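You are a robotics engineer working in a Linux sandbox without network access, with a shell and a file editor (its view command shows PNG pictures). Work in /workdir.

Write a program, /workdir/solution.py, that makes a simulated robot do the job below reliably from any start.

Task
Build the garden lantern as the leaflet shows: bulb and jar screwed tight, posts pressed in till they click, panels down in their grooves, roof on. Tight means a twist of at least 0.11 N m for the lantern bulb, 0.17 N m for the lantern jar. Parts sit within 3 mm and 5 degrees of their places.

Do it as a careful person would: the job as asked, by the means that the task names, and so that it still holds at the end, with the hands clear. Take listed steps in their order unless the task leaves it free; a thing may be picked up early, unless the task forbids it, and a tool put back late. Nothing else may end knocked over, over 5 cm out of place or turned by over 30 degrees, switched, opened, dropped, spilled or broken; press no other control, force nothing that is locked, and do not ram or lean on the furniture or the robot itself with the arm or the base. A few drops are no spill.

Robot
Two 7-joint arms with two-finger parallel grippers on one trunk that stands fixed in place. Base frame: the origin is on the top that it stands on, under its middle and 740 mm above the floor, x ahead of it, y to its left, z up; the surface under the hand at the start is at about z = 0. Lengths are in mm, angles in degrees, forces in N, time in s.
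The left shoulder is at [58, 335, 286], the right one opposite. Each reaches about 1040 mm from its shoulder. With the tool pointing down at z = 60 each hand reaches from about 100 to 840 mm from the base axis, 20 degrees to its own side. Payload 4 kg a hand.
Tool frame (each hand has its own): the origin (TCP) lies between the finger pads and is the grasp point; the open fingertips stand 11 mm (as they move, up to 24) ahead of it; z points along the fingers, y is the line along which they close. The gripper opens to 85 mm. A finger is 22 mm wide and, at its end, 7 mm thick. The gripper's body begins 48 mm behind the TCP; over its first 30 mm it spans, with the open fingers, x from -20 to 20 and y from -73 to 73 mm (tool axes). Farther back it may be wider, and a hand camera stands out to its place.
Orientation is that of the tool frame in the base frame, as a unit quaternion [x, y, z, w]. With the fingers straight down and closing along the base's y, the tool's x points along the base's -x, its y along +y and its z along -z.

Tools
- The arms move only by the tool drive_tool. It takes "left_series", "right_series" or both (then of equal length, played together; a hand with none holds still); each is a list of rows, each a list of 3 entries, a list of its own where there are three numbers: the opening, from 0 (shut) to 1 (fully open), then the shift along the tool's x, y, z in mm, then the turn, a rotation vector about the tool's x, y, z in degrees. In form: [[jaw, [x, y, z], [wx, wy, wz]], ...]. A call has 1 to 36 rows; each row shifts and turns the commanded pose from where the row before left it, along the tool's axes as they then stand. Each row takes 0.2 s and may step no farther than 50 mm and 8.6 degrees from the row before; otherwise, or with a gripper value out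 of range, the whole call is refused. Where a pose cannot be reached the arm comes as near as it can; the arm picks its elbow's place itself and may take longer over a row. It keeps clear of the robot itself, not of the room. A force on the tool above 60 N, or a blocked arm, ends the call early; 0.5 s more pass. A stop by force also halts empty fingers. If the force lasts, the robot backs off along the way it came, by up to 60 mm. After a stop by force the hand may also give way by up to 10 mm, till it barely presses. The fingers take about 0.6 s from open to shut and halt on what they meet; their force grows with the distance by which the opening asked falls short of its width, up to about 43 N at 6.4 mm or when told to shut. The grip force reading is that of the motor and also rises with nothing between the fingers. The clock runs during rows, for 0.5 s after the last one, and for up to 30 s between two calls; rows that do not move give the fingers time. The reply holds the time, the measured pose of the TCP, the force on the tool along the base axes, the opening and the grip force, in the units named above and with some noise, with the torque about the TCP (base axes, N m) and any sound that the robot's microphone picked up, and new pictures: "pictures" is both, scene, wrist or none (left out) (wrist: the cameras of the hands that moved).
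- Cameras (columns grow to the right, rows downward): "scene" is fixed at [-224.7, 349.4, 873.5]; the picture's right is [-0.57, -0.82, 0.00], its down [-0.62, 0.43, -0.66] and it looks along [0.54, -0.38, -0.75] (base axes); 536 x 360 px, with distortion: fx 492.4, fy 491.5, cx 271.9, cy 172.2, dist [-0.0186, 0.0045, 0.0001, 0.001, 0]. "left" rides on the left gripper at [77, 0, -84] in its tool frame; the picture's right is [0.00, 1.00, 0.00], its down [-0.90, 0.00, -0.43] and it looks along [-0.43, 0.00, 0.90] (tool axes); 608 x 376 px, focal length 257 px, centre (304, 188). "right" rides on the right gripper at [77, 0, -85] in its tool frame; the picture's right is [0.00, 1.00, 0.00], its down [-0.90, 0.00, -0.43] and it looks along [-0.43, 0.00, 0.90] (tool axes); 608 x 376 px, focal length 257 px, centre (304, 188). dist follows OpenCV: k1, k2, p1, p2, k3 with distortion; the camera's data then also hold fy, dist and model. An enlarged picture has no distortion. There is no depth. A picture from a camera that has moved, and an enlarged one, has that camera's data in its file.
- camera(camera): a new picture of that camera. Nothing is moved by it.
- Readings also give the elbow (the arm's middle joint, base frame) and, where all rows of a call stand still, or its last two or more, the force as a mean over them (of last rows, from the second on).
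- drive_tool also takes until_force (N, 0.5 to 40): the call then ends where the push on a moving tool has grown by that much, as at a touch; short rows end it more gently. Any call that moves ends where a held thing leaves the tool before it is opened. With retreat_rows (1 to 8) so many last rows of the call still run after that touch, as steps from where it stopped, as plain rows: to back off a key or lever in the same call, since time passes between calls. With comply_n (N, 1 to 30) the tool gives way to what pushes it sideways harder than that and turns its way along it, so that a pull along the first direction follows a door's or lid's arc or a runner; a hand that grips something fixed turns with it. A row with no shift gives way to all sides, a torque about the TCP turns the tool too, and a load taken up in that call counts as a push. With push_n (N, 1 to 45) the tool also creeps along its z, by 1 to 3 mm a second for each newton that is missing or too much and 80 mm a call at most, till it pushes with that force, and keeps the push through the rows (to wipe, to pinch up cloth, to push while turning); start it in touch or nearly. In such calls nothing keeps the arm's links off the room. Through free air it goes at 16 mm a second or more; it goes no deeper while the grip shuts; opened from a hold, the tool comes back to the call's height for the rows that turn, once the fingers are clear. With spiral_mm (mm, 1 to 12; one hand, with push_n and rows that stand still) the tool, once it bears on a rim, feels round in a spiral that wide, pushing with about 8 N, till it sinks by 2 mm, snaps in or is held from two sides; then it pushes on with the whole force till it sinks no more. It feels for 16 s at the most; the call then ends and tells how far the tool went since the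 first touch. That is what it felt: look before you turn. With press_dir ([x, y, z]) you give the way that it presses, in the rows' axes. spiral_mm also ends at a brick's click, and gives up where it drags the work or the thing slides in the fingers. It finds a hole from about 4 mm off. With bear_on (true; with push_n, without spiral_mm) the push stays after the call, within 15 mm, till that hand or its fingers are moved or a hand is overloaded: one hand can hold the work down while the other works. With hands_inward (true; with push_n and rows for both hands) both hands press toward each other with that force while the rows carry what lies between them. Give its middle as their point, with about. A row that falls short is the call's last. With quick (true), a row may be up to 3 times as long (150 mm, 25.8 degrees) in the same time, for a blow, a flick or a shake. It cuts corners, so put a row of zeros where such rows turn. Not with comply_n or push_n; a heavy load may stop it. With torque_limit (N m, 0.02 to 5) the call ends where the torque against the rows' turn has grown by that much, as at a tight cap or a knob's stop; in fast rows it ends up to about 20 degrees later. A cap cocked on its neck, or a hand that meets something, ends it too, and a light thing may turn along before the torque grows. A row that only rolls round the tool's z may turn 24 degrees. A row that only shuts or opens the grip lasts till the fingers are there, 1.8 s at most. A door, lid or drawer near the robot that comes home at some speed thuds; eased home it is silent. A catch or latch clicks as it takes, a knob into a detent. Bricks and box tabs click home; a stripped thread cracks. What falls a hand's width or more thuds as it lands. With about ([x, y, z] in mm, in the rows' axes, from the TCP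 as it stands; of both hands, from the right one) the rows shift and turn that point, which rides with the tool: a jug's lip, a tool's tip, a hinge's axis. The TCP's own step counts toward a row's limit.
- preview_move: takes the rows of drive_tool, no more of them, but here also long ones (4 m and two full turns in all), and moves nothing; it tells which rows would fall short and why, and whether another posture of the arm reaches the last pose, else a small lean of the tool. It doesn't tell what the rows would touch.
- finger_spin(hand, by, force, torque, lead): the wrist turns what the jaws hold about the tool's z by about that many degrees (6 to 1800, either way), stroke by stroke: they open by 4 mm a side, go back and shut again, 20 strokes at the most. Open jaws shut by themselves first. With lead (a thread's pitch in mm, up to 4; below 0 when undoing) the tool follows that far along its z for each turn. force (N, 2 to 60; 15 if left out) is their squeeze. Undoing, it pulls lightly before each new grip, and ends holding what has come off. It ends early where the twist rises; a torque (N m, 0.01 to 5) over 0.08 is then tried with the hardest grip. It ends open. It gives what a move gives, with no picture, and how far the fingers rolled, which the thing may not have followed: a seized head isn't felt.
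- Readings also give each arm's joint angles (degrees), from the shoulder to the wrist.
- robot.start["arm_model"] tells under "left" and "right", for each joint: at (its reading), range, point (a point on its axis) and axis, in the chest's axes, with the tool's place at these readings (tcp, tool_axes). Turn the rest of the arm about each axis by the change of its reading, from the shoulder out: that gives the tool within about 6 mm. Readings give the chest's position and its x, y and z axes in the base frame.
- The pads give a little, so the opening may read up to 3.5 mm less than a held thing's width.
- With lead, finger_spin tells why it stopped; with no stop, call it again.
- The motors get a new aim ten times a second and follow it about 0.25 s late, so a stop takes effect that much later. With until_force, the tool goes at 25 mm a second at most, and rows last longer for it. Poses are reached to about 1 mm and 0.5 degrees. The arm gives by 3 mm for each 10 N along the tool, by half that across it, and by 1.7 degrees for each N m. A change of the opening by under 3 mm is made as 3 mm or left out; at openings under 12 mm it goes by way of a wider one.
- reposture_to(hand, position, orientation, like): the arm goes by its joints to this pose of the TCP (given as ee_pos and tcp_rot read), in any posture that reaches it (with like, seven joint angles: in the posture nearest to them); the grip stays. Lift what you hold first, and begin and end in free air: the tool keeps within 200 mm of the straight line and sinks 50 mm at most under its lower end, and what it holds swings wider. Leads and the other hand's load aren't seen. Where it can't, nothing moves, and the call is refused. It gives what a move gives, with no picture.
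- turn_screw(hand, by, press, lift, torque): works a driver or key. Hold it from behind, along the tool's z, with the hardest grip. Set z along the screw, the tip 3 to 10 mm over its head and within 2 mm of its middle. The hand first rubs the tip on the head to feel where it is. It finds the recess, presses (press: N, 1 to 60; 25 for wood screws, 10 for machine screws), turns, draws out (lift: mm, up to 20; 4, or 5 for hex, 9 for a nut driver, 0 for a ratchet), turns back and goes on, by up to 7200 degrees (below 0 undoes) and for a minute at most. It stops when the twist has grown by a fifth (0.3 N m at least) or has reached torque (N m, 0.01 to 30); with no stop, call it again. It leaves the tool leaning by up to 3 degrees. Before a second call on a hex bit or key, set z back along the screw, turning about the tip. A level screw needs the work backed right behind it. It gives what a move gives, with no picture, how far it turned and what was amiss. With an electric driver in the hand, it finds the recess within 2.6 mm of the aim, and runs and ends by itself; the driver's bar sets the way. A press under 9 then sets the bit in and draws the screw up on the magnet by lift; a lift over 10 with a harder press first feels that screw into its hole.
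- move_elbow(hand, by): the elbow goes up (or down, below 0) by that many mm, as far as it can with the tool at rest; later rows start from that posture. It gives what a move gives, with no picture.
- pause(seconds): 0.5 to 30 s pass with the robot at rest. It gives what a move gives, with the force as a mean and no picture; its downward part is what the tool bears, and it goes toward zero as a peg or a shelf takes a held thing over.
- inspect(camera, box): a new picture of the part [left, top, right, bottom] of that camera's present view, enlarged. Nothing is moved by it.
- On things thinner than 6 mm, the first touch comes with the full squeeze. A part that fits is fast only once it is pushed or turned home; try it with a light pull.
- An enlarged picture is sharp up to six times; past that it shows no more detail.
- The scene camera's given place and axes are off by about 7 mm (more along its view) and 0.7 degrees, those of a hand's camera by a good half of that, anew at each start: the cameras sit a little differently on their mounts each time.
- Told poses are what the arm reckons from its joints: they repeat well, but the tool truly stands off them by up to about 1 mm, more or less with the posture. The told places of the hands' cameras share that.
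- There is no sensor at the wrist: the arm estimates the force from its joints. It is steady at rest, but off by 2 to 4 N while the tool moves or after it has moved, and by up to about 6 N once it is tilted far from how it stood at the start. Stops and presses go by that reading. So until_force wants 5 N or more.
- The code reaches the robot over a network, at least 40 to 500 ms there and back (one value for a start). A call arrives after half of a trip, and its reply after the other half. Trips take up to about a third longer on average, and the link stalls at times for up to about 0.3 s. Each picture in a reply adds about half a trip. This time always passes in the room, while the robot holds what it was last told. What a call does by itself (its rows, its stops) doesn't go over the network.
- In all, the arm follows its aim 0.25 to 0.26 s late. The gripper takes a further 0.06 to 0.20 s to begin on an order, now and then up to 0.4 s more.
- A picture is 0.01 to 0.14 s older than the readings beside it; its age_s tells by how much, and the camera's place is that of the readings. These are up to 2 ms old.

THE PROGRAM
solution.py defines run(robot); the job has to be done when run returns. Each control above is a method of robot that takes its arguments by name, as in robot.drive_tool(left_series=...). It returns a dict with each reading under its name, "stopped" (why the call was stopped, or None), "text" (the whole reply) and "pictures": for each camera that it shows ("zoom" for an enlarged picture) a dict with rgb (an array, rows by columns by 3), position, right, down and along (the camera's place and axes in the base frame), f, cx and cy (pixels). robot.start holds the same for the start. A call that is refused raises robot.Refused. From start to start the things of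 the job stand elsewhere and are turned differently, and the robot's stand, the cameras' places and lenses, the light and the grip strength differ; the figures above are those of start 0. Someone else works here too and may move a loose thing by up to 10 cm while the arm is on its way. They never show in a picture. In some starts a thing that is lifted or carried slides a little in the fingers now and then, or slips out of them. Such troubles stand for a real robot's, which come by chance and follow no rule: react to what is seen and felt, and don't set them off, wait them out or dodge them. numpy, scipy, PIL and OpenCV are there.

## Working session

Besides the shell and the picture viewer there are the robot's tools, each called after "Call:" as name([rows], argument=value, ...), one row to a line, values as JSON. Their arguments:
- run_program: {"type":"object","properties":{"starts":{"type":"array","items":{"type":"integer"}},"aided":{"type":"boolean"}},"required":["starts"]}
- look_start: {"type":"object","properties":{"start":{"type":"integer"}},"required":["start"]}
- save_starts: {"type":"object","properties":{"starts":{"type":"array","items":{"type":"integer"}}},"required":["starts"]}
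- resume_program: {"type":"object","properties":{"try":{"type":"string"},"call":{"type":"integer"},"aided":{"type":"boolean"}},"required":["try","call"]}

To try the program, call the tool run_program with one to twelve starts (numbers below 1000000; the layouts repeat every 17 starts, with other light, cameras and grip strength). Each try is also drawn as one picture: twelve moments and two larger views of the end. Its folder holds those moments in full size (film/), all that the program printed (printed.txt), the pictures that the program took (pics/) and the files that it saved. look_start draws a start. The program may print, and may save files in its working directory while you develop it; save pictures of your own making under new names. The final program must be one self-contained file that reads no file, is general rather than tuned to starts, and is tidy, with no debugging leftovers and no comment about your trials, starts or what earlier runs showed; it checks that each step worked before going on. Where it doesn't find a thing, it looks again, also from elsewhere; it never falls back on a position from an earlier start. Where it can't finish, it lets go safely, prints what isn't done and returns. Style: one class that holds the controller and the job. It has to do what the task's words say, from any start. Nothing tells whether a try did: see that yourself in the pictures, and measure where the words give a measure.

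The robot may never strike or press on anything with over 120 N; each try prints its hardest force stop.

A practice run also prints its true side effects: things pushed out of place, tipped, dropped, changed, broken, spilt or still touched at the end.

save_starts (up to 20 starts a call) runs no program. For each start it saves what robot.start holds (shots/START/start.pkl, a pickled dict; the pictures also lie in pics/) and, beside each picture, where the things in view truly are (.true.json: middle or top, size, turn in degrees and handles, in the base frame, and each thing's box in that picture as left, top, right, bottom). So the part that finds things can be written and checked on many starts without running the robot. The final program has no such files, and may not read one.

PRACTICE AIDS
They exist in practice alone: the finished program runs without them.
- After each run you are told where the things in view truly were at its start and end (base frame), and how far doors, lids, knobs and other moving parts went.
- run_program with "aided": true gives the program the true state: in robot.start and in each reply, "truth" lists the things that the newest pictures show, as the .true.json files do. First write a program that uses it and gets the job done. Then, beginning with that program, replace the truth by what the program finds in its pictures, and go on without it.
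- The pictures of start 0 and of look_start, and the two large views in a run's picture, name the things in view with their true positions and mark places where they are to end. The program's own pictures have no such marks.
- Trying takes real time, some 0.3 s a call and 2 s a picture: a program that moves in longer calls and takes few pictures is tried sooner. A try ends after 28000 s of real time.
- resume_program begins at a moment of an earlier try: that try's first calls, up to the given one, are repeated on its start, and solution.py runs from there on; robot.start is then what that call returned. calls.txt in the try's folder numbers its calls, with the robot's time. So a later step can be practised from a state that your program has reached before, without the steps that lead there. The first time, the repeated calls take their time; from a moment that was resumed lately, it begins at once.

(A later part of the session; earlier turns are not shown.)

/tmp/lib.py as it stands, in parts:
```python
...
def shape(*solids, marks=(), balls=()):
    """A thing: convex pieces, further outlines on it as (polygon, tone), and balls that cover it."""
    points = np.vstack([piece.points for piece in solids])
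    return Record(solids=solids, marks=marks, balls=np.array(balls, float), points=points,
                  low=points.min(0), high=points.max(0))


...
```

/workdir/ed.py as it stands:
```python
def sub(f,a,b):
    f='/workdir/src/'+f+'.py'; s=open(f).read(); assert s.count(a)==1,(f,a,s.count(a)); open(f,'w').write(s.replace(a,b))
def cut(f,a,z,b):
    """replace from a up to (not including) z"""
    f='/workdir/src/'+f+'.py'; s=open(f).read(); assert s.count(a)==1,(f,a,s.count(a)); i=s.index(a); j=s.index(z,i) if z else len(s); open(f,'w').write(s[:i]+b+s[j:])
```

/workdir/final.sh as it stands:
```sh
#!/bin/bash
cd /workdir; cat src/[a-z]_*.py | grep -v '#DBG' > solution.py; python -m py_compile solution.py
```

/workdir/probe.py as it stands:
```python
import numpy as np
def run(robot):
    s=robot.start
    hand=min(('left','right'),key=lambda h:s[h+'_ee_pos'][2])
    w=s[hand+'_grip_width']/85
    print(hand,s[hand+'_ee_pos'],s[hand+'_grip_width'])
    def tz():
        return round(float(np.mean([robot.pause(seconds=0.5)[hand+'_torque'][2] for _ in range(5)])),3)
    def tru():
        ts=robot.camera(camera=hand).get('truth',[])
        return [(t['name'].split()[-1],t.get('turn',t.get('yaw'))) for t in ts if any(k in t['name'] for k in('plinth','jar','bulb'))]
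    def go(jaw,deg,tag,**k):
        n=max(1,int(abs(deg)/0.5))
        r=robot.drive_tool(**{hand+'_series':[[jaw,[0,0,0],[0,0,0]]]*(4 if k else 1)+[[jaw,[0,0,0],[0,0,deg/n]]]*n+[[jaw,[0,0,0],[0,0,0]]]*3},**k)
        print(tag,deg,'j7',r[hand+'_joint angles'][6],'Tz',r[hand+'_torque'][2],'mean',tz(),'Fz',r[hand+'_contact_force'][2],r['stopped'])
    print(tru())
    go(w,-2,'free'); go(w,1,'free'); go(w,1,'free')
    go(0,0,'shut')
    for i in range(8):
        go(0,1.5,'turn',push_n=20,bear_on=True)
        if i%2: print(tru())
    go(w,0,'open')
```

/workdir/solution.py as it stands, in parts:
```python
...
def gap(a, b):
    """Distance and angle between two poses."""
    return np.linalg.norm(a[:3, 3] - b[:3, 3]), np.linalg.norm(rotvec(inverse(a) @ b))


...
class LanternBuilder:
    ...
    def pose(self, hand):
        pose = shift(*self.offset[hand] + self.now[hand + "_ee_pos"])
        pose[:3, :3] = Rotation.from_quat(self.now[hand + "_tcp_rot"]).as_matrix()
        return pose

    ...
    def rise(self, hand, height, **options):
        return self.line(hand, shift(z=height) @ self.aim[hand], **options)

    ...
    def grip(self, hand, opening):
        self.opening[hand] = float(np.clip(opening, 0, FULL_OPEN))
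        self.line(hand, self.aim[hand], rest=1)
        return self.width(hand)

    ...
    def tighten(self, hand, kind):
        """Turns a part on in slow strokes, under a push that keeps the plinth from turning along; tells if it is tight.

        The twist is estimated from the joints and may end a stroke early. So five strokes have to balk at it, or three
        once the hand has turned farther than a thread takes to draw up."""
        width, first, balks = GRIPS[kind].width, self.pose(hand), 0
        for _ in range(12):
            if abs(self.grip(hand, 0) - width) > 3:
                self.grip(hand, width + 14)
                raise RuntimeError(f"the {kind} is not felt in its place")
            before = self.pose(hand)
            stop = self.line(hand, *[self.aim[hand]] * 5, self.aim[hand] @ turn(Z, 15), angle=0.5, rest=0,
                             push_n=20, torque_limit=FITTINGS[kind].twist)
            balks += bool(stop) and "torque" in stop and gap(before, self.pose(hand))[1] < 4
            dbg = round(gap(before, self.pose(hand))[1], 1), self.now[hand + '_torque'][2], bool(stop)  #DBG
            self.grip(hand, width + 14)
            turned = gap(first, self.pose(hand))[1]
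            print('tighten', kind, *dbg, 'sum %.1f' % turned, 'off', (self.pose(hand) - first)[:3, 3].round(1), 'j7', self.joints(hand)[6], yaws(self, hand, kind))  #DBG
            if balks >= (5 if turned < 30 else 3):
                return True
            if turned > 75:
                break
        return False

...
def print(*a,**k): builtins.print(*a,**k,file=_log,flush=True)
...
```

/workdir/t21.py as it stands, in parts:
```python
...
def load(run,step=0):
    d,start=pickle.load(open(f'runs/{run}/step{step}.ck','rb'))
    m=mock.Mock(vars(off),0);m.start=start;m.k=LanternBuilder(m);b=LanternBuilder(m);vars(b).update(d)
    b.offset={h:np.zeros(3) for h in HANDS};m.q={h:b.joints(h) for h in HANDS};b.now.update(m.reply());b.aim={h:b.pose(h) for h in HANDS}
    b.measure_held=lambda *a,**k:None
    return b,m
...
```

```bash
cd /workdir && python - <<'EOF'
from ed import *
sub('h_job','''        The twist is estimated from the joints and may end a stroke early. So five strokes have to balk at it, or three
        once the hand has turned farther than a thread takes to draw up."""''','''        The twist is estimated from the joints and may end a stroke early. So several strokes have to balk at it: the
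        less the hand has turned in all, the more of them."""''')
sub('h_job','''        for _ in range(12):
            if abs(self.grip(hand, 0) - width) > 3:''','''        for _ in range(14):
            if abs(self.grip(hand, 0) - width) > 3:''')
sub('h_job','''            turned = gap(first, self.pose(hand))[1]
''','''            turned, sunk = gap(first, self.pose(hand))[1], first[2, 3] - self.pose(hand)[2, 3]
''')
sub('h_job','''            if balks >= (5 if turned < 30 else 3):
                return True
            if turned > 75:
                break
''','''            if balks >= max(3, 8 - turned / 6):
                return True
            if turned > 75:
                break
            if sunk > 6:
                self.rise(hand, sunk, step=4)
''')
EOF
./final.sh && cp solution.py final_058.py && rm -rf src_058 && cp -r src src_058 && grep -n "def tighten" -A48 solution.py; awk 'length>120' solution.py | wc -l; grep -n "DBG\|yaws\|dbg\|truth\|pickle\|open(" solution.py; diff final_050.py solution.py | grep -c '^[<>]'
```

```text
1369:    def tighten(self, hand, kind):
1370-        """Turns a part on in slow strokes, under a push that keeps the plinth from turning along; tells if it is tight.
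1371-
1372-        The twist is estimated from the joints and may end a stroke early. So several strokes have to balk at it: the
1373-        less the hand has turned in all, the more of them."""
1374-        width, first, balks = GRIPS[kind].width, self.pose(hand), 0
1375-        for _ in range(14):
1376-            if abs(self.grip(hand, 0) - width) > 3:
1377-                self.grip(hand, width + 14)
1378-                raise RuntimeError(f"the {kind} is not felt in its place")
1379-            before = self.pose(hand)
1380-            stop = self.line(hand, *[self.aim[hand]] * 5, self.aim[hand] @ turn(Z, 15), angle=0.5, rest=0,
1381-                             push_n=20, torque_limit=FITTINGS[kind].twist)
1382-            balks += bool(stop) and "torque" in stop and gap(before, self.pose(hand))[1] < 4
1383-            self.grip(hand, width + 14)
1384-            turned, sunk = gap(first, self.pose(hand))[1], first[2, 3] - self.pose(hand)[2, 3]
1385-            if balks >= max(3, 8 - turned / 6):
1386-                return True
1387-            if turned > 75:
1388-                break
1389-            if sunk > 6:
1390-                self.rise(hand, sunk, step=4)
1391-        return False
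1392-
1393-    def screw(self, hand, kind, seat):
1394-        """Runs a part down its thread and tightens it."""
1395-        grip = GRIPS[kind]
1396-        height = SHAPES[kind].high[2] - grip.depth + self.fingertip(grip.width) + FITTINGS[kind].rest
1397-        pose = self.reach_down(hand, apply(self.plinth.pose @ seat, Z * height), grip.depth + 20)
1398-        self.grip(hand, grip.width + 14)
1399-        self.line(hand, pose, step=4, until_force=10)
1400-        for _ in range(4):
1401-            self.call("finger_spin", hand=hand, by=900, force=20, torque=0.1, lead=3)
1402-            self.aim[hand], self.opening[hand] = self.pose(hand), self.width(hand)
1403-            if self.tighten(hand, kind):
1404-                self.rise(hand, grip.depth + 30, step=10)
1405-                return
1406-        raise RuntimeError(f"the {kind} does not get tight")
1407-
1408-    def feel(self, hand, point, start, push=6):
1409-        """Presses with shut fingers on what is at a point, from start mm up; returns its height over the point."""
1410-        pose = self.reach_down(hand, point + Z * self.fingertip(0), start)
1411-        self.grip(hand, 0)
1412-        if self.line(hand, shift(z=-8) @ pose, step=2, until_force=6):
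1413-            self.push_down(hand, push if self.pose(hand)[2, 3] < pose[2, 3] + 8 else 6)
1414-        height = self.pose(hand)[2, 3] - pose[2, 3]
1415-        self.rise(hand, 70, step=15)
1416-        return height
1417-
0
831:        best, yaws = np.full(present.shape, -1.0), np.zeros(present.shape)
838:            yaws[score > best] = yaw
843:        return [(best[cell], shift(*cells[cell][:2]) @ turn(Z, yaws[cell]) @ rest.pose) for cell in peaks]
47
```

Call:
run_program(starts=[149,150,151,152,153,154,155,156,157,158,159,160])

```text
start 149: the program ran to its end; ended at 1364 s after 546 calls; force stops 0; side effects: none; picture: runs/058_start149/film.png
truly, at the start (base frame, mm): lantern plinth middle [374.0, -48.0, 40.0], turned 22.0 degrees; pierced panel middle [235.0, 242.0, 65.0], turned -88.0 degrees; pierced panel middle [295.0, 245.0, 65.0], turned -88.0 degrees; pierced panel middle [355.0, 247.0, 65.0], turned -88.0 degrees; pierced panel middle [415.0, 250.0, 65.0], turned -88.0 degrees; lantern roof middle [342.0, -320.0, 45.0], turned 51.0 degrees; lantern bulb middle [429.0, 160.0, 25.0], turned -91.0 degrees; lantern jar middle [309.0, 152.0, 35.0], turned 54.0 degrees; grooved post middle [226.0, -240.0, 77.0], turned -100.0 degrees; grooved post middle [217.0, -293.0, 77.0], turned -100.0 degrees; grooved post middle [208.0, -346.0, 77.0], turned -100.0 degrees; grooved post middle [199.0, -400.0, 77.0], turned -100.0 degrees; lantern leaflet middle [605.0, 4.0, 133.0], turned -92.0 degrees; panel board middle [327.0, 201.0, 16.0], turned -88.0 degrees; post board middle [306.0, -336.0, 14.0], turned -100.0 degrees
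truly, at the end (base frame, mm): lantern plinth middle [374.0, -48.0, 40.0], turned 22.0 degrees; pierced panel middle [357.0, -6.0, 102.0], turned 22.0 degrees; pierced panel middle [332.0, -65.0, 102.0], turned 112.0 degrees; pierced panel middle [390.0, -90.0, 102.0], turned -158.0 degrees; pierced panel middle [416.0, -32.0, 102.0], turned -69.0 degrees; lantern roof middle [374.0, -49.0, 186.0], turned 111.0 degrees; lantern bulb middle [374.0, -48.0, 91.0], turned -28.0 degrees; lantern jar middle [374.0, -48.0, 97.0], turned -77.0 degrees; grooved post middle [432.0, -74.0, 95.0], turned -68.0 degrees; grooved post middle [349.0, -107.0, 95.0], turned -69.0 degrees; grooved post middle [315.0, -23.0, 95.0], turned -68.0 degrees; grooved post middle [399.0, 10.0, 95.0], turned 111.0 degrees; post board middle [306.0, -335.0, 14.0], turned -100.0 degrees; panel board middle [327.0, 201.0, 16.0], turned -88.0 degrees
The lantern is built.

start 150: the program ran to its end; ended at 1239 s after 581 calls; force stops 0; side effects: none; picture: runs/058_start150/film.png
truly, at the start (base frame, mm): lantern plinth middle [315.0, -82.0, 40.0], turned -93.0 degrees; pierced panel middle [177.0, 190.0, 65.0], turned -85.0 degrees; pierced panel middle [236.0, 195.0, 65.0], turned -85.0 degrees; pierced panel middle [296.0, 201.0, 65.0], turned -85.0 degrees; pierced panel middle [356.0, 206.0, 65.0], turned -85.0 degrees; lantern roof middle [340.0, -264.0, 45.0], turned -85.0 degrees; lantern bulb middle [394.0, 67.0, 24.0], turned 146.0 degrees; lantern jar middle [201.0, 41.0, 35.0], turned 75.0 degrees; grooved post middle [185.0, -254.0, 77.0], turned -96.0 degrees; grooved post middle [179.0, -308.0, 77.0], turned -96.0 degrees; grooved post middle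 [173.0, -361.0, 77.0], turned -96.0 degrees; grooved post middle [167.0, -415.0, 77.0], turned -96.0 degrees; lantern leaflet middle [563.0, -57.0, 133.0], turned -90.0 degrees; post board middle [270.0, -345.0, 14.0], turned -96.0 degrees; panel board middle [270.0, 153.0, 16.0], turned -85.0 degrees
truly, at the end (base frame, mm): lantern plinth middle [315.0, -82.0, 40.0], turned -93.0 degrees; pierced panel middle [270.0, -80.0, 102.0], turned -93.0 degrees; pierced panel middle [312.0, -127.0, 102.0], turned 177.0 degrees; pierced panel middle [360.0, -85.0, 102.0], turned -93.0 degrees; pierced panel middle [318.0, -37.0, 102.0], turned 177.0 degrees; lantern roof middle [315.0, -83.0, 186.0], turned -3.0 degrees; lantern bulb middle [315.0, -82.0, 91.0], turned -105.0 degrees; grooved post middle [363.0, -40.0, 95.0], turned -94.0 degrees; grooved post middle [358.0, -130.0, 95.0], turned -93.0 degrees; grooved post middle [268.0, -125.0, 95.0], turned -93.0 degrees; grooved post middle [273.0, -35.0, 95.0], turned -93.0 degrees; post board middle [270.0, -345.0, 14.0], turned -97.0 degrees
The lantern is built.

start 151: the program ran to its end; ended at 1455 s after 650 calls; force stops 0; side effects: none; picture: runs/058_start151/film.png
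truly, at the start (base frame, mm): lantern plinth middle [299.0, 4.0, 40.0], turned -166.0 degrees; pierced panel middle [195.0, 283.0, 65.0], turned -90.0 degrees; pierced panel middle [255.0, 282.0, 65.0], turned -90.0 degrees; pierced panel middle [315.0, 282.0, 65.0], turned -90.0 degrees; pierced panel middle [375.0, 282.0, 65.0], turned -90.0 degrees; lantern roof middle [330.0, -196.0, 45.0], turned 142.0 degrees; lantern bulb middle [78.0, 99.0, 16.0], turned 48.0 degrees; lantern jar middle [304.0, 101.0, 27.0], turned -14.0 degrees; grooved post middle [197.0, -151.0, 77.0], turned -94.0 degrees; grooved post middle [194.0, -204.0, 77.0], turned -94.0 degrees; grooved post middle [190.0, -258.0, 77.0], turned -94.0 degrees; grooved post middle [186.0, -312.0, 77.0], turned -94.0 degrees; lantern leaflet middle [563.0, 67.0, 133.0], turned -89.0 degrees; post board middle [286.0, -238.0, 14.0], turned -94.0 degrees; panel board middle [284.0, 237.0, 16.0], turned -90.0 degrees
truly, at the end (base frame, mm): lantern plinth middle [303.0, 3.0, 40.0], turned -167.0 degrees; pierced panel middle [313.0, -41.0, 102.0], turned -167.0 degrees; pierced panel middle [347.0, 13.0, 102.0], turned -77.0 degrees; lantern roof middle [303.0, 2.0, 186.0], turned 103.0 degrees; lantern jar middle [303.0, 3.0, 97.0], turned 163.0 degrees; grooved post middle [270.0, -51.0, 95.0], turned 13.0 degrees; post board middle [286.0, -238.0, 14.0], turned -94.0 degrees; panel board middle [285.0, 237.0, 16.0], turned -90.0 degrees
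At 450 s: the jar had to be slid clear.
The lantern is built.

start 152: the program ran to its end; ended at 1462 s after 695 calls; force stops 0; side effects: none; picture: runs/058_start152/film.png
truly, at the start (base frame, mm): lantern plinth middle [288.0, -102.0, 40.0], turned -90.0 degrees; pierced panel middle [311.0, 172.0, 65.0], turned -98.0 degrees; pierced panel middle [370.0, 163.0, 65.0], turned -98.0 degrees; pierced panel middle [429.0, 155.0, 65.0], turned -98.0 degrees; lantern roof middle [377.0, -346.0, 45.0], turned 0.0 degrees; lantern bulb middle [550.0, 239.0, 16.0], turned -165.0 degrees; lantern jar middle [421.0, 6.0, 35.0], turned 84.0 degrees; grooved post middle [233.0, -327.0, 77.0], turned -98.0 degrees; grooved post middle [226.0, -381.0, 77.0], turned -98.0 degrees; grooved post middle [218.0, -434.0, 77.0], turned -98.0 degrees; grooved post middle [211.0, -488.0, 77.0], turned -98.0 degrees; lantern leaflet middle [607.0, -136.0, 133.0], turned -92.0 degrees; panel board middle [334.0, 123.0, 16.0], turned -98.0 degrees; post board middle [316.0, -420.0, 14.0], turned -98.0 degrees
truly, at the end (base frame, mm): lantern plinth middle [288.0, -103.0, 40.0], turned -90.0 degrees; pierced panel middle [242.0, -102.0, 102.0], turned -90.0 degrees; pierced panel middle [287.0, -147.0, 102.0], turned 180.0 degrees; pierced panel middle [332.0, -103.0, 102.0], turned -90.0 degrees; lantern roof middle [288.0, -102.0, 186.0], turned 0.0 degrees; lantern bulb middle [288.0, -103.0, 91.0], turned -145.0 degrees; lantern jar middle [288.0, -103.0, 97.0], turned -105.0 degrees; grooved post middle [333.0, -148.0, 95.0], turned -1.0 degrees; grooved post middle [243.0, -147.0, 95.0], turned -90.0 degrees; grooved post middle [243.0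, -57.0, 95.0], turned -91.0 degrees; grooved post middle [333.0, -58.0, 95.0], turned -91.0 degrees; post board middle [316.0, -420.0, 14.0], turned -98.0 degrees
At 176 s: the bulb is not where it was.
At 1301 s: the roof has left the right hand.
The lantern is built.

start 153: the program ran to its end; ended at 1358 s after 619 calls; force stops 0; side effects: none; picture: runs/058_start153/film.png
truly, at the start (base frame, mm): lantern plinth middle [330.0, -36.0, 40.0], turned 95.0 degrees; pierced panel middle [241.0, 244.0, 65.0], turned -95.0 degrees; pierced panel middle [301.0, 239.0, 65.0], turned -95.0 degrees; pierced panel middle [361.0, 234.0, 65.0], turned -95.0 degrees; pierced panel middle [420.0, 229.0, 65.0], turned -95.0 degrees; lantern roof middle [423.0, -386.0, 44.0], turned -106.0 degrees; lantern bulb middle [191.0, 93.0, 25.0], turned -166.0 degrees; lantern jar middle [336.0, 131.0, 35.0], turned 51.0 degrees; grooved post middle [218.0, -244.0, 77.0], turned -88.0 degrees; grooved post middle [220.0, -298.0, 77.0], turned -88.0 degrees; grooved post middle [222.0, -352.0, 77.0], turned -88.0 degrees; grooved post middle [224.0, -406.0, 77.0], turned -88.0 degrees; panel board middle [327.0, 192.0, 16.0], turned -95.0 degrees; lantern leaflet middle [601.0, -68.0, 133.0], turned -91.0 degrees; post board middle [316.0, -322.0, 14.0], turned -88.0 degrees
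truly, at the end (base frame, mm): lantern plinth middle [329.0, -36.0, 40.0], turned 95.0 degrees; pierced panel middle [284.0, -40.0, 102.0], turned 95.0 degrees; pierced panel middle [325.0, 9.0, 102.0], turned -175.0 degrees; pierced panel middle [333.0, -81.0, 102.0], turned -175.0 degrees; pierced panel middle [374.0, -32.0, 102.0], turned -85.0 degrees; lantern roof middle [329.0, -37.0, 186.0], turned -85.0 degrees; lantern jar middle [329.0, -36.0, 97.0], turned -28.0 degrees; grooved post middle [378.0, -77.0, 95.0], turned -84.0 degrees; grooved post middle [288.0, -85.0, 95.0], turned -85.0 degrees; post board middle [316.0, -322.0, 14.0], turned -88.0 degrees
At 862 s: the panel is not where it was.
The lantern is built.

start 154: the program ran to its end; ended at 1401 s after 607 calls; force stops 0; side effects: none; picture: runs/058_start154/film.png
truly, at the start (base frame, mm): lantern plinth middle [388.0, -64.0, 40.0], turned 99.0 degrees; pierced panel middle [308.0, 258.0, 65.0], turned -87.0 degrees; pierced panel middle [368.0, 261.0, 65.0], turned -87.0 degrees; pierced panel middle [428.0, 265.0, 65.0], turned -87.0 degrees; lantern roof middle [368.0, -330.0, 45.0], turned 7.0 degrees; lantern bulb middle [298.0, 105.0, 25.0], turned -38.0 degrees; lantern jar middle [319.0, 45.0, 26.0], turned 39.0 degrees; grooved post middle [242.0, -218.0, 77.0], turned -96.0 degrees; grooved post middle [236.0, -272.0, 77.0], turned -96.0 degrees; grooved post middle [230.0, -325.0, 77.0], turned -96.0 degrees; grooved post middle [224.0, -379.0, 77.0], turned -96.0 degrees; panel board middle [340.0, 215.0, 16.0], turned -87.0 degrees; lantern leaflet middle [613.0, -74.0, 133.0], turned -89.0 degrees; post board middle [328.0, -309.0, 14.0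], turned -96.0 degrees
truly, at the end (base frame, mm): lantern plinth middle [388.0, -64.0, 40.0], turned 99.0 degrees; pierced panel middle [343.0, -71.0, 102.0], turned -81.0 degrees; pierced panel middle [395.0, -108.0, 102.0], turned -171.0 degrees; pierced panel middle [432.0, -58.0, 102.0], turned -81.0 degrees; lantern roof middle [388.0, -64.0, 186.0], turned 9.0 degrees; lantern bulb middle [388.0, -64.0, 91.0], turned -81.0 degrees; lantern jar middle [388.0, -64.0, 97.0], turned 176.0 degrees; grooved post middle [439.0, -101.0, 95.0], turned 9.0 degrees; grooved post middle [350.0, -116.0, 95.0], turned -171.0 degrees; grooved post middle [336.0, -27.0, 95.0], turned -81.0 degrees; post board middle [327.0, -309.0, 14.0], turned -96.0 degrees; panel board middle [340.0, 215.0, 16.0], turned -87.0 degrees
At 1218 s: the roof is not where it was.
The lantern is built.

start 155: the program ran to its end; ended at 1344 s after 599 calls; force stops 0; side effects: none; picture: runs/058_start155/film.png
truly, at the start (base frame, mm): lantern plinth middle [233.0, -8.0, 40.0], turned -141.0 degrees; pierced panel middle [182.0, 261.0, 65.0], turned -92.0 degrees; pierced panel middle [242.0, 259.0, 65.0], turned -92.0 degrees; pierced panel middle [302.0, 257.0, 65.0], turned -92.0 degrees; pierced panel middle [362.0, 255.0, 65.0], turned -92.0 degrees; lantern roof middle [325.0, -190.0, 45.0], turned 85.0 degrees; lantern bulb middle [167.0, 147.0, 24.0], turned -25.0 degrees; lantern jar middle [323.0, 127.0, 35.0], turned -64.0 degrees; grooved post middle [195.0, -209.0, 77.0], turned -90.0 degrees; grooved post middle [195.0, -317.0, 77.0], turned -90.0 degrees; grooved post middle [195.0, -371.0, 77.0], turned -90.0 degrees; lantern leaflet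 middle [560.0, -29.0, 133.0], turned -91.0 degrees; post board middle [290.0, -290.0, 14.0], turned -90.0 degrees; panel board middle [270.0, 213.0, 16.0], turned -92.0 degrees
truly, at the end (base frame, mm): lantern plinth middle [233.0, -8.0, 40.0], turned -141.0 degrees; pierced panel middle [198.0, -36.0, 102.0], turned 129.0 degrees; pierced panel middle [261.0, -43.0, 102.0], turned -141.0 degrees; pierced panel middle [268.0, 20.0, 102.0], turned 129.0 degrees; lantern roof middle [233.0, -7.0, 186.0], turned 39.0 degrees; lantern jar middle [233.0, -8.0, 97.0], turned 96.0 degrees; grooved post middle [226.0, -71.0, 95.0], turned -51.0 degrees; grooved post middle [170.0, -1.0, 95.0], turned -140.0 degrees; post board middle [290.0, -290.0, 14.0], turned -90.0 degrees; panel board middle [270.0, 213.0, 16.0], turned -92.0 degrees
The lantern is built.

start 156: the program ran to its end; ended at 1301 s after 565 calls; force stops 0; side effects: none; picture: runs/058_start156/film.png
truly, at the start (base frame, mm): lantern plinth middle [307.0, -38.0, 40.0], turned -93.0 degrees; pierced panel middle [257.0, 318.0, 65.0], turned -106.0 degrees; pierced panel middle [315.0, 301.0, 65.0], turned -106.0 degrees; pierced panel middle [373.0, 285.0, 65.0], turned -106.0 degrees; pierced panel middle [431.0, 269.0, 65.0], turned -106.0 degrees; lantern roof middle [352.0, -352.0, 45.0], turned -15.0 degrees; lantern bulb middle [301.0, 159.0, 25.0], turned -14.0 degrees; lantern jar middle [411.0, 139.0, 35.0], turned 43.0 degrees; grooved post middle [203.0, -214.0, 77.0], turned -84.0 degrees; grooved post middle [209.0, -267.0, 77.0], turned -84.0 degrees; grooved post middle [215.0, -321.0, 77.0], turned -84.0 degrees; grooved post middle [221.0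, -375.0, 77.0], turned -84.0 degrees; lantern leaflet middle [606.0, -57.0, 133.0], turned -91.0 degrees; panel board middle [332.0, 250.0, 16.0], turned -106.0 degrees; post board middle [306.0, -284.0, 14.0], turned -84.0 degrees
truly, at the end (base frame, mm): lantern plinth middle [308.0, -38.0, 40.0], turned -93.0 degrees; pierced panel middle [263.0, -36.0, 102.0], turned -93.0 degrees; pierced panel middle [305.0, -83.0, 102.0], turned 177.0 degrees; pierced panel middle [352.0, -40.0, 102.0], turned 87.0 degrees; pierced panel middle [310.0, 7.0, 102.0], turned 177.0 degrees; lantern roof middle [308.0, -38.0, 186.0], turned -3.0 degrees; lantern bulb middle [308.0, -38.0, 91.0], turned -51.0 degrees; lantern jar middle [308.0, -38.0, 97.0], turned -79.0 degrees; grooved post middle [355.0, 4.0, 95.0], turned -92.0 degrees; grooved post middle [260.0, -81.0, 95.0], turned -92.0 degrees; grooved post middle [265.0, 9.0, 95.0], turned -93.0 degrees; post board middle [306.0, -284.0, 14.0], turned -84.0 degrees; panel board middle [332.0, 250.0, 16.0], turned -106.0 degrees
The lantern is built.

start 157: the program ran to its end; ended at 1325 s after 627 calls; force stops 0; side effects: none; picture: runs/058_start157/film.png
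truly, at the start (base frame, mm): lantern plinth middle [298.0, 92.0, 40.0], turned -120.0 degrees; pierced panel middle [227.0, 373.0, 65.0], turned -82.0 degrees; pierced panel middle [287.0, 381.0, 65.0], turned -82.0 degrees; pierced panel middle [346.0, 389.0, 65.0], turned -82.0 degrees; pierced panel middle [406.0, 397.0, 65.0], turned -82.0 degrees; lantern roof middle [375.0, -140.0, 45.0], turned 48.0 degrees; lantern bulb middle [474.0, 226.0, 15.0], turned -38.0 degrees; lantern jar middle [371.0, 276.0, 57.0], turned -82.0 degrees; grooved post middle [239.0, -126.0, 77.0], turned -94.0 degrees; grooved post middle [236.0, -180.0, 77.0], turned -94.0 degrees; grooved post middle [232.0, -234.0, 77.0], turned -94.0 degrees; grooved post middle [229.0, -288.0, 77.0], turned -94.0 degrees; lantern leaflet middle [608.0, 51.0, 133.0], turned -88.0 degrees; post board middle [329.0, -213.0, 14.0], turned -94.0 degrees; panel board middle [323.0, 340.0, 16.0], turned -82.0 degrees
truly, at the end (base frame, mm): lantern plinth middle [298.0, 92.0, 40.0], turned -120.0 degrees; pierced panel middle [275.0, 53.0, 102.0], turned 150.0 degrees; pierced panel middle [337.0, 69.0, 102.0], turned -120.0 degrees; pierced panel middle [321.0, 131.0, 102.0], turned 150.0 degrees; lantern roof middle [299.0, 92.0, 186.0], turned 59.0 degrees; lantern bulb middle [298.0, 92.0, 91.0], turned -131.0 degrees; lantern jar middle [298.0, 92.0, 97.0], turned -25.0 degrees; grooved post middle [360.0, 108.0, 95.0], turned -121.0 degrees; grooved post middle [314.0, 30.0, 95.0], turned -31.0 degrees; panel board middle [322.0, 340.0, 16.0], turned -82.0 degrees; post board middle [329.0, -213.0, 14.0], turned -94.0 degrees
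At 412 s: the jar is not where it was.
The lantern is built.

start 158: the program ran to its end; ended at 1173 s after 554 calls; force stops 0; side effects: none; picture: runs/058_start158/film.png
truly, at the start (base frame, mm): lantern plinth middle [370.0, -70.0, 40.0], turned -74.0 degrees; pierced panel middle [252.0, 301.0, 65.0], turned -96.0 degrees; pierced panel middle [311.0, 295.0, 65.0], turned -96.0 degrees; pierced panel middle [371.0, 289.0, 65.0], turned -96.0 degrees; pierced panel middle [431.0, 283.0, 65.0], turned -96.0 degrees; lantern roof middle [380.0, -373.0, 45.0], turned 173.0 degrees; lantern bulb middle [444.0, 155.0, 25.0], turned 143.0 degrees; lantern jar middle [305.0, 160.0, 35.0], turned 106.0 degrees; grooved post middle [224.0, -242.0, 77.0], turned -95.0 degrees; grooved post middle [219.0, -296.0, 77.0], turned -95.0 degrees; grooved post middle [214.0, -350.0, 77.0], turned -95.0 degrees; grooved post middle [209.0, -404.0, 77.0], turned -95.0 degrees; panel board middle [337.0, 247.0, 16.0], turned -96.0 degrees; lantern leaflet middle [616.0, -36.0, 133.0], turned -91.0 degrees; post board middle [311.0, -332.0, 14.0], turned -95.0 degrees
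truly, at the end (base frame, mm): lantern plinth middle [370.0, -70.0, 40.0], turned -74.0 degrees; pierced panel middle [326.0, -82.0, 102.0], turned 106.0 degrees; pierced panel middle [383.0, -113.0, 102.0], turned -164.0 degrees; pierced panel middle [413.0, -58.0, 102.0], turned -74.0 degrees; lantern roof middle [371.0, -71.0, 186.0], turned -164.0 degrees; lantern bulb middle [370.0, -70.0, 91.0], turned -108.0 degrees; grooved post middle [339.0, -126.0, 95.0], turned -164.0 degrees; grooved post middle [314.0, -39.0, 95.0], turned -74.0 degrees; post board middle [311.0, -332.0, 14.0], turned -95.0 degrees; panel board middle [336.0, 247.0, 16.0], turned -96.0 degrees
The lantern is built.

start 159: the program ran to its end; ended at 1403 s after 631 calls; force stops 0; side effects: none; picture: runs/058_start159/film.png
truly, at the start (base frame, mm): lantern plinth middle [292.0, 51.0, 40.0], turned -46.0 degrees; pierced panel middle [248.0, 375.0, 65.0], turned -88.0 degrees; pierced panel middle [308.0, 378.0, 65.0], turned -88.0 degrees; pierced panel middle [368.0, 380.0, 65.0], turned -88.0 degrees; pierced panel middle [428.0, 383.0, 65.0], turned -88.0 degrees; lantern roof middle [357.0, -303.0, 44.0], turned 68.0 degrees; lantern bulb middle [284.0, 289.0, 25.0], turned -118.0 degrees; lantern jar middle [410.0, 258.0, 35.0], turned -161.0 degrees; grooved post middle [208.0, -113.0, 77.0], turned -86.0 degrees; grooved post middle [212.0, -167.0, 77.0], turned -86.0 degrees; grooved post middle [215.0, -221.0, 77.0], turned -86.0 degrees; grooved post middle [219.0, -275.0, 77.0], turned -86.0 degrees; lantern leaflet middle [603.0, 28.0, 133.0], turned -91.0 degrees; post board middle [308.0, -188.0, 14.0], turned -86.0 degrees; panel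 board middle [340.0, 334.0, 16.0], turned -88.0 degrees
truly, at the end (base frame, mm): lantern plinth middle [292.0, 51.0, 40.0], turned -46.0 degrees; pierced panel middle [261.0, 83.0, 102.0], turned -136.0 degrees; pierced panel middle [260.0, 20.0, 102.0], turned 134.0 degrees; pierced panel middle [324.0, 19.0, 102.0], turned -136.0 degrees; pierced panel middle [325.0, 83.0, 102.0], turned 134.0 degrees; lantern roof middle [292.0, 51.0, 186.0], turned 135.0 degrees; lantern bulb middle [292.0, 51.0, 91.0], turned 137.0 degrees; lantern jar middle [292.0, 51.0, 97.0], turned 103.0 degrees; grooved post middle [356.0, 50.0, 95.0], turned -137.0 degrees; grooved post middle [291.0, -12.0, 95.0], turned -45.0 degrees; grooved post middle [228.0, 52.0, 95.0], turned -136.0 degrees; grooved post middle [293.0, 115.0, 95.0], turned -136.0 degrees; panel board middle [341.0, 334.0, 16.0], turned -88.0 degrees; post board middle [308.0, -188.0, 14.0], turned -86.0 degrees
At 428 s: the jar does not lie as it did.
The lantern is built.

start 160: the program ran to its end; ended at 1329 s after 617 calls; force stops 0; side effects: none; picture: runs/058_start160/film.png
truly, at the start (base frame, mm): lantern plinth middle [270.0, -40.0, 40.0], turned 32.0 degrees; pierced panel middle [242.0, 248.0, 65.0], turned -92.0 degrees; pierced panel middle [302.0, 245.0, 65.0], turned -92.0 degrees; pierced panel middle [362.0, 243.0, 65.0], turned -92.0 degrees; pierced panel middle [422.0, 240.0, 65.0], turned -92.0 degrees; lantern roof middle [364.0, -378.0, 45.0], turned -25.0 degrees; lantern bulb middle [299.0, 349.0, 14.0], turned 104.0 degrees; lantern jar middle [202.0, 126.0, 35.0], turned 1.0 degrees; grooved post middle [209.0, -240.0, 77.0], turned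 -76.0 degrees; grooved post middle [221.0, -292.0, 77.0], turned -76.0 degrees; grooved post middle [234.0, -345.0, 77.0], turned -76.0 degrees; grooved post middle [246.0, -397.0, 77.0], turned -76.0 degrees; panel board middle [330.0, 199.0, 16.0], turned -92.0 degrees; lantern leaflet middle [606.0, -40.0, 133.0], turned -89.0 degrees; post board middle [320.0, -296.0, 14.0], turned -76.0 degrees
truly, at the end (base frame, mm): lantern plinth middle [270.0, -40.0, 40.0], turned 32.0 degrees; pierced panel middle [246.0, -2.0, 102.0], turned 32.0 degrees; pierced panel middle [231.0, -64.0, 102.0], turned 122.0 degrees; pierced panel middle [293.0, -79.0, 102.0], turned -148.0 degrees; pierced panel middle [308.0, -17.0, 102.0], turned 122.0 degrees; lantern roof middle [270.0, -40.0, 186.0], turned 32.0 degrees; lantern bulb middle [270.0, -40.0, 91.0], turned 175.0 degrees; lantern jar middle [270.0, -40.0, 97.0], turned -89.0 degrees; grooved post middle [255.0, -102.0, 95.0], turned 32.0 degrees; grooved post middle [208.0, -26.0, 95.0], turned -148.0 degrees; grooved post middle [285.0, 22.0, 95.0], turned -58.0 degrees; post board middle [320.0, -296.0, 14.0], turned -76.0 degrees; panel board middle [330.0, 199.0, 16.0], turned -92.0 degrees
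The lantern is built.
```

```bash
cd /workdir && cmp solution.py final_058.py && cmp solution.py runs/058_start149/solution.py && echo same; python - <<'EOF'
import glob
for d in sorted(glob.glob('runs/058_*')):
    L=[l.split() for l in open(d+'/calls.txt')]
    t=[float(l[1]) for l in L]; n=[l[3] for l in L]
    for i,x in enumerate(n):
        if x=='finger_spin':
            dur=[round(t[j]-t[j-1],1) for j in range(i+1,i+48)]
            s=[];j=0
            while j+5<len(dur):
                s.append(dur[j+1]); j+=3
                if dur[j+1]<2.0 or (dur[j+2]<2.1 and dur[j+3]>4.5 and dur[j+4]>4): break
            print(d[9:],'last call',L[i+j][0],s,'deg ~%.0f'%sum(min(15,max(0,(x-min(s))/0.57)) for x in s))
EOF
ls runs/058_start149/film runs/058_start149/pics | tail -40
```

```text
same
start149 last call 126 [12.3, 2.7, 4.5, 2.6, 2.5, 2.7] deg ~19
start149 last call 200 [11.2, 3.1, 2.7, 2.8, 2.6, 4.2] deg ~19
start150 last call 131 [10.4, 3.3, 2.1, 2.3, 2.2, 2.2, 2.3] deg ~18
start150 last call 214 [7.5, 6.7, 3.6, 3.3, 3.1, 2.2, 2.2, 2.3] deg ~23
start151 last call 138 [9.4, 2.4, 2.4, 2.3, 2.3, 2.5, 2.4] deg ~13
start151 last call 272 [10.0, 4.9, 2.2, 2.3, 2.3, 2.3, 2.3] deg ~19
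start152 last call 194 [11.0, 2.2, 2.0, 2.0, 2.2, 2.2, 2.2] deg ~16
start152 last call 278 [6.3, 5.1, 8.2, 2.3, 2.3, 2.3, 2.3, 2.3] deg ~22
start153 last call 140 [5.8, 2.7, 7.7, 2.3, 2.4, 2.3, 2.3, 2.4] deg ~17
start153 last call 217 [11.9, 5.8, 2.3, 2.3, 2.3, 2.4, 2.3] deg ~21
start154 last call 131 [4.5, 9.8, 2.5, 2.4, 2.5, 2.5] deg ~17
start154 last call 205 [8.6, 2.9, 7.6, 2.6, 4.1, 2.4] deg ~24
start155 last call 142 [8.7, 6.3, 2.3, 2.4, 2.4, 2.4, 2.4, 2.3] deg ~19
start155 last call 232 [6.9, 8.1, 3.9, 2.4, 2.3, 2.4, 2.3, 2.3] deg ~21
start156 last call 132 [2.9, 2.9, 7.3, 3.6, 7.4, 2.3, 2.4] deg ~22
start156 last call 196 [5.8, 12.6] deg ~12
start157 last call 151 [11.1, 2.2, 2.2, 2.3, 2.2, 2.3, 2.3] deg ~16
start157 last call 268 [5.6, 10.3, 2.2, 2.2, 2.2, 2.1, 2.2] deg ~21
start158 last call 127 [9.4, 2.2, 2.3, 2.3, 2.3, 2.3, 2.3] deg ~14
start158 last call 207 [6.0, 5.1, 4.1, 6.2, 2.4, 2.2, 2.2, 2.2] deg ~22
start159 last call 150 [10.5, 2.3, 2.1, 2.3, 2.1, 2.1, 2.1] deg ~15
start159 last call 273 [8.9, 2.7, 3.6, 2.6, 2.3, 2.3, 2.3] deg ~15
start160 last call 148 [10.8, 2.3, 2.3, 2.2, 2.3, 2.3, 2.2] deg ~16
start160 last call 227 [10.1, 2.7, 4.4, 2.3, 2.3, 2.3] deg ~18
524_zoom.json
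524_zoom.png
526_zoom.json
526_zoom.png
533_zoom.json
533_zoom.png
536_zoom.json
536_zoom.png
537_zoom.json
537_zoom.png
538_zoom.json
538_zoom.png
539_zoom.json
539_zoom.png
549_zoom.json
549_zoom.png
550_zoom.json
550_zoom.png
558_zoom.json
558_zoom.png
560_zoom.json
560_zoom.png
562_zoom.json
562_zoom.png
565_zoom.json
565_zoom.png
573_zoom.json
573_zoom.png
578_zoom.json
578_zoom.png
579_zoom.json
579_zoom.png
580_zoom.json
580_zoom.png
581_zoom.json
581_zoom.png
589_zoom.json
589_zoom.png
590_zoom.json
590_zoom.png
```

```bash
cd /workdir && python - <<'EOF'
for s,a,b in((156,188,226),(159,250,280)):
    L=[l.split() for l in open(f'runs/058_start{s}/calls.txt')]
    print(s,' '.join(f"{L[i][0]}:{float(L[i][1])-float(L[i-1][1]):.1f}{'' if L[i][3]=='drive_tool' else L[i][3]}" for i in range(a,b)))
EOF
ls runs/058_start149/film; python -c "
from PIL import Image;import glob
for f in sorted(glob.glob('/workdir/runs/058_start149/film/*.png'))[-4:]: print(f,Image.open(f).size)"; cat mont.py | head -30
```

```text
156 189:3.6 190:18.9finger_spin 191:2.0 192:5.8 193:1.4 194:2.0 195:12.6 196:1.8 197:2.0 198:1.2 199:1.4 200:1.5 201:4.0 202:1.4 203:1.9 204:2.4 205:1.4 206:2.1 207:2.4 208:1.5 209:2.1 210:2.4 211:1.3 212:2.4 213:4.1 214:1.8 215:5.3 216:4.6 217:2.2 218:0.4inspect 219:4.0 220:0.2inspect 221:5.7 222:0.2inspect 223:4.8 224:0.2inspect 225:1.8 226:1.5
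159 251:3.5 252:17.1finger_spin 253:1.5 254:8.9 255:2.2 256:2.0 257:2.7 258:1.4 259:1.8 260:3.6 261:1.7 262:1.8 263:2.6 264:1.3 265:1.5 266:2.3 267:1.3 268:1.8 269:2.3 270:1.4 271:1.5 272:2.3 273:1.3 274:2.3 275:1.7 276:1.7 277:4.8 278:4.5 279:2.1 280:0.3inspect
00_0s.png
01_41s.png
02_89s.png
03_123s.png
04_195s.png
05_327s.png
06_462s.png
07_651s.png
08_892s.png
09_1045s.png
10_1229s.png
11_1364s.png
/workdir/runs/058_start149/film/08_892s.png (640, 400)
/workdir/runs/058_start149/film/09_1045s.png (640, 400)
/workdir/runs/058_start149/film/10_1229s.png (640, 400)
/workdir/runs/058_start149/film/11_1364s.png (640, 400)
import sys,cv2,numpy as np
out,cols=sys.argv[1],int(sys.argv[2]); fs=sys.argv[3:]
ims=[]
for f in fs:
    rot=f.endswith(':r'); f=f.replace(':r','')
    im=cv2.imread(f)
    if rot: im=im[::-1,::-1].copy()
    cv2.putText(im,f.split('/')[-1][:-4],(4,14),0,.45,(0,255,255),1); ims.append(im)
H=max(i.shape[0] for i in ims);W=max(i.shape[1] for i in ims)
rows=(len(ims)+cols-1)//cols
m=np.zeros((rows*H,cols*W,3),np.uint8)
for k,i in enumerate(ims): m[k//cols*H:k//cols*H+i.shape[0],k%cols*W:k%cols*W+i.shape[1]]=i
cv2.imwrite(out,m)
```

```bash
cd /workdir && cp probe.py solution.py
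```

```text
(no output)
```

Call:
resume_program(try="058_start159", call=273, aided=true)

```text
start 159: the program ran to its end; ended at 791 s after 83 calls; force stops 0; side effects: none; picture: runs/059_start159/film.png
truly, at the start (base frame, mm): lantern plinth middle [292.0, 51.0, 40.0], turned -46.0 degrees; pierced panel middle [248.0, 375.0, 65.0], turned -88.0 degrees; pierced panel middle [308.0, 378.0, 65.0], turned -88.0 degrees; pierced panel middle [368.0, 380.0, 65.0], turned -88.0 degrees; pierced panel middle [428.0, 383.0, 65.0], turned -88.0 degrees; lantern roof middle [357.0, -303.0, 44.0], turned 68.0 degrees; lantern bulb middle [284.0, 289.0, 25.0], turned -118.0 degrees; lantern jar middle [410.0, 258.0, 35.0], turned -161.0 degrees; grooved post middle [208.0, -113.0, 77.0], turned -86.0 degrees; grooved post middle [212.0, -167.0, 77.0], turned -86.0 degrees; grooved post middle [215.0, -221.0, 77.0], turned -86.0 degrees; grooved post middle [219.0, -275.0, 77.0], turned -86.0 degrees; lantern leaflet middle [603.0, 28.0, 133.0], turned -91.0 degrees; post board middle [308.0, -188.0, 14.0], turned -86.0 degrees; panel board middle [340.0, 334.0, 16.0], turned -88.0 degrees
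truly, at the end (base frame, mm): lantern plinth middle [292.0, 51.0, 40.0], turned -46.0 degrees; pierced panel middle [248.0, 375.0, 65.0], turned -88.0 degrees; pierced panel middle [308.0, 378.0, 65.0], turned -88.0 degrees; pierced panel middle [368.0, 380.0, 65.0], turned -88.0 degrees; pierced panel middle [428.0, 383.0, 65.0], turned -88.0 degrees; lantern roof middle [357.0, -303.0, 44.0], turned 68.0 degrees; lantern bulb middle [292.0, 51.0, 91.0], turned 137.0 degrees; lantern jar middle [292.0, 51.0, 97.0], turned 103.0 degrees; grooved post middle [208.0, -113.0, 77.0], turned -86.0 degrees; grooved post middle [212.0, -167.0, 77.0], turned -86.0 degrees; grooved post middle [215.0, -221.0, 77.0], turned -86.0 degrees; grooved post middle [219.0, -275.0, 77.0], turned -86.0 degrees; post board middle [308.0, -188.0, 14.0], turned -86.0 degrees; lantern leaflet middle [603.0, 28.0, 133.0], turned -91.0 degrees; panel board middle [340.0, 334.0, 16.0], turned -88.0 degrees
right [292.4, 51.0, 137.4] 65.9
[('plinth', -46.0), ('bulb', 137.0), ('jar', 103.0)]
free -2 j7 -114.8 Tz 0.05 mean 0.048 Fz -2.9 None
free 1 j7 -115.5 Tz 0.0 mean 0.004 Fz -1.8 None
free 1 j7 -116.2 Tz 0.12 mean 0.122 Fz -1.3 None
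shut 0 j7 -116.2 Tz 0.05 mean 0.056 Fz -1.2 None
turn 1.5 j7 -116.4 Tz 0.72 mean 0.71 Fz 19.1 None
turn 1.5 j7 -117.8 Tz 0.58 mean 0.516 Fz 18.7 None
[('plinth', -46.0), ('bulb', 137.0), ('jar', 103.0)]
turn 1.5 j7 -119.0 Tz 0.82 mean 0.796 Fz 19.5 None
turn 1.5 j7 -120.1 Tz 0.97 mean 0.944 Fz 21.0 None
[('plinth', -46.0), ('bulb', 137.0), ('jar', 103.0)]
turn 1.5 j7 -121.4 Tz 0.64 mean 0.606 Fz 19.2 None
turn 1.5 j7 -121.9 Tz 1.09 mean 1.054 Fz 19.4 None
[('plinth', -46.0), ('bulb', 137.0), ('jar', 103.0)]
turn 1.5 j7 -123.4 Tz 1.14 mean 1.1 Fz 19.5 None
turn 1.5 j7 -124.7 Tz 0.96 mean 0.932 Fz 18.9 None
[('plinth', -46.0), ('bulb', 137.0), ('jar', 103.0)]
open 0 j7 -126.3 Tz 0.08 mean 0.084 Fz -1.3 None
```

Call:
resume_program(try="058_start156", call=211, aided=true)

```text
start 156: the program ran to its end; ended at 681 s after 83 calls; force stops 0; side effects: none; picture: runs/060_start156/film.png
truly, at the start (base frame, mm): lantern plinth middle [307.0, -38.0, 40.0], turned -93.0 degrees; pierced panel middle [257.0, 318.0, 65.0], turned -106.0 degrees; pierced panel middle [315.0, 301.0, 65.0], turned -106.0 degrees; pierced panel middle [373.0, 285.0, 65.0], turned -106.0 degrees; pierced panel middle [431.0, 269.0, 65.0], turned -106.0 degrees; lantern roof middle [352.0, -352.0, 45.0], turned -15.0 degrees; lantern bulb middle [301.0, 159.0, 25.0], turned -14.0 degrees; lantern jar middle [411.0, 139.0, 35.0], turned 43.0 degrees; grooved post middle [203.0, -214.0, 77.0], turned -84.0 degrees; grooved post middle [209.0, -267.0, 77.0], turned -84.0 degrees; grooved post middle [215.0, -321.0, 77.0], turned -84.0 degrees; grooved post middle [221.0, -375.0, 77.0], turned -84.0 degrees; lantern leaflet middle [606.0, -57.0, 133.0], turned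 -91.0 degrees; panel board middle [332.0, 250.0, 16.0], turned -106.0 degrees; post board middle [306.0, -284.0, 14.0], turned -84.0 degrees
truly, at the end (base frame, mm): lantern plinth middle [308.0, -38.0, 40.0], turned -93.0 degrees; pierced panel middle [315.0, 301.0, 65.0], turned -106.0 degrees; pierced panel middle [373.0, 285.0, 65.0], turned -106.0 degrees; pierced panel middle [431.0, 269.0, 65.0], turned -106.0 degrees; lantern roof middle [352.0, -352.0, 45.0], turned -15.0 degrees; lantern bulb middle [308.0, -38.0, 91.0], turned -51.0 degrees; lantern jar middle [308.0, -38.0, 97.0], turned -79.0 degrees; grooved post middle [203.0, -214.0, 77.0], turned -84.0 degrees; grooved post middle [209.0, -267.0, 77.0], turned -84.0 degrees; grooved post middle [215.0, -321.0, 77.0], turned -84.0 degrees; grooved post middle [221.0, -375.0, 77.0], turned -84.0 degrees; post board middle [306.0, -284.0, 14.0], turned -84.0 degrees; lantern leaflet middle [606.0, -57.0, 133.0], turned -91.0 degrees; panel board middle [332.0, 250.0, 16.0], turned -106.0 degrees
right [307.7, -38.4, 135.5] 66.0
[('plinth', -93.0), ('bulb', -51.0), ('jar', -79.0)]
free -2 j7 -144.3 Tz -0.09 mean -0.08 Fz -0.2 None
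free 1 j7 -145.0 Tz 0.0 mean -0.006 Fz -1.3 None
free 1 j7 -145.7 Tz 0.0 mean -0.004 Fz -1.6 None
shut 0 j7 -145.7 Tz 0.0 mean -0.008 Fz -1.3 None
turn 1.5 j7 -146.6 Tz 0.36 mean 0.332 Fz 21.1 None
turn 1.5 j7 -146.8 Tz 0.65 mean 0.592 Fz 18.8 None
[('plinth', -93.0), ('bulb', -51.0), ('jar', -79.0)]
turn 1.5 j7 -148.1 Tz 0.67 mean 0.63 Fz 19.2 None
turn 1.5 j7 -149.5 Tz 0.62 mean 0.602 Fz 18.2 None
[('plinth', -93.0), ('bulb', -51.0), ('jar', -79.0)]
turn 1.5 j7 -150.6 Tz 0.63 mean 0.594 Fz 19.7 None
turn 1.5 j7 -151.9 Tz 0.63 mean 0.596 Fz 20.0 None
[('plinth', -93.0), ('bulb', -51.0), ('jar', -79.0)]
turn 1.5 j7 -153.3 Tz 0.56 mean 0.536 Fz 18.6 None
turn 1.5 j7 -154.6 Tz 0.53 mean 0.488 Fz 19.8 None
[('plinth', -93.0), ('bulb', -51.0), ('jar', -79.0)]
open 0 j7 -154.7 Tz -0.04 mean -0.03 Fz -0.2 None
```

```bash
cd /workdir && cp final_058.py solution.py && cmp solution.py runs/058_start160/solution.py && echo restored; python - <<'EOF'
import glob,cv2,numpy as np,json
im=cv2.imread('runs/058_start149/film.png'); print(im.shape)
print(open(sorted(glob.glob('runs/058_start149/pics/*.json'))[-1]).read()[:600])
EOF
```

```text
restored
(1000, 1280, 3)
{"position": [415.3, 7.2, 365.3], "right": [0.8006, -0.5992, -0.0012], "down": [-0.5556, -0.7431, 0.3732], "along": [-0.2245, -0.298, -0.9277], "f": 379.0, "cx": 306.2, "cy": 238.8, "age_s": 0.053}
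```

```bash
cd /workdir && python - <<'EOF'
import glob,cv2,numpy as np,json
P={149:(374,-48),150:(315,-82),151:(303,3),152:(288,-103),153:(329,-36),154:(388,-64),155:(233,-8),156:(308,-38),157:(298,92),158:(370,-70),159:(292,51),160:(270,-40)}
tiles=[]
for s,(x,y) in P.items():
    c=[]
    for f in sorted(glob.glob(f'runs/058_start{s}/pics/*.json'))[::-1]:
        j=json.load(open(f)); im=cv2.imread(f[:-4]+'png'); h,w=im.shape[:2]
        d=np.array([x,y,115.])-j['position']; z=d@j['along']
        if z<50: continue
        u,v=j['cx']+j['f']*(d@j['right'])/z,j['cy']+j['f']*(d@j['down'])/z
        if .25*w<u<.75*w and .25*h<v<.75*h:
            r=j['f']*125/z; M=np.array([[130/r,0,130-u*130/r],[0,130/r,130-v*130/r]])
            c.append((int(f.split('/')[-1][:3]),cv2.warpAffine(im,M,(260,260))))
        if len(c)>9: break
    last=c[0]; early=next((k for k in c if k[0]<last[0]-18),c[-1])
    for n,t in(early,last):
        cv2.putText(t,f'{s} #{n}',(4,14),0,.5,(0,255,255),1); tiles.append(t)
cv2.imwrite('v/end58.png',np.vstack([np.hstack(tiles[i:i+6]) for i in range(0,24,6)]))
EOF
```

```text
(no output)
```

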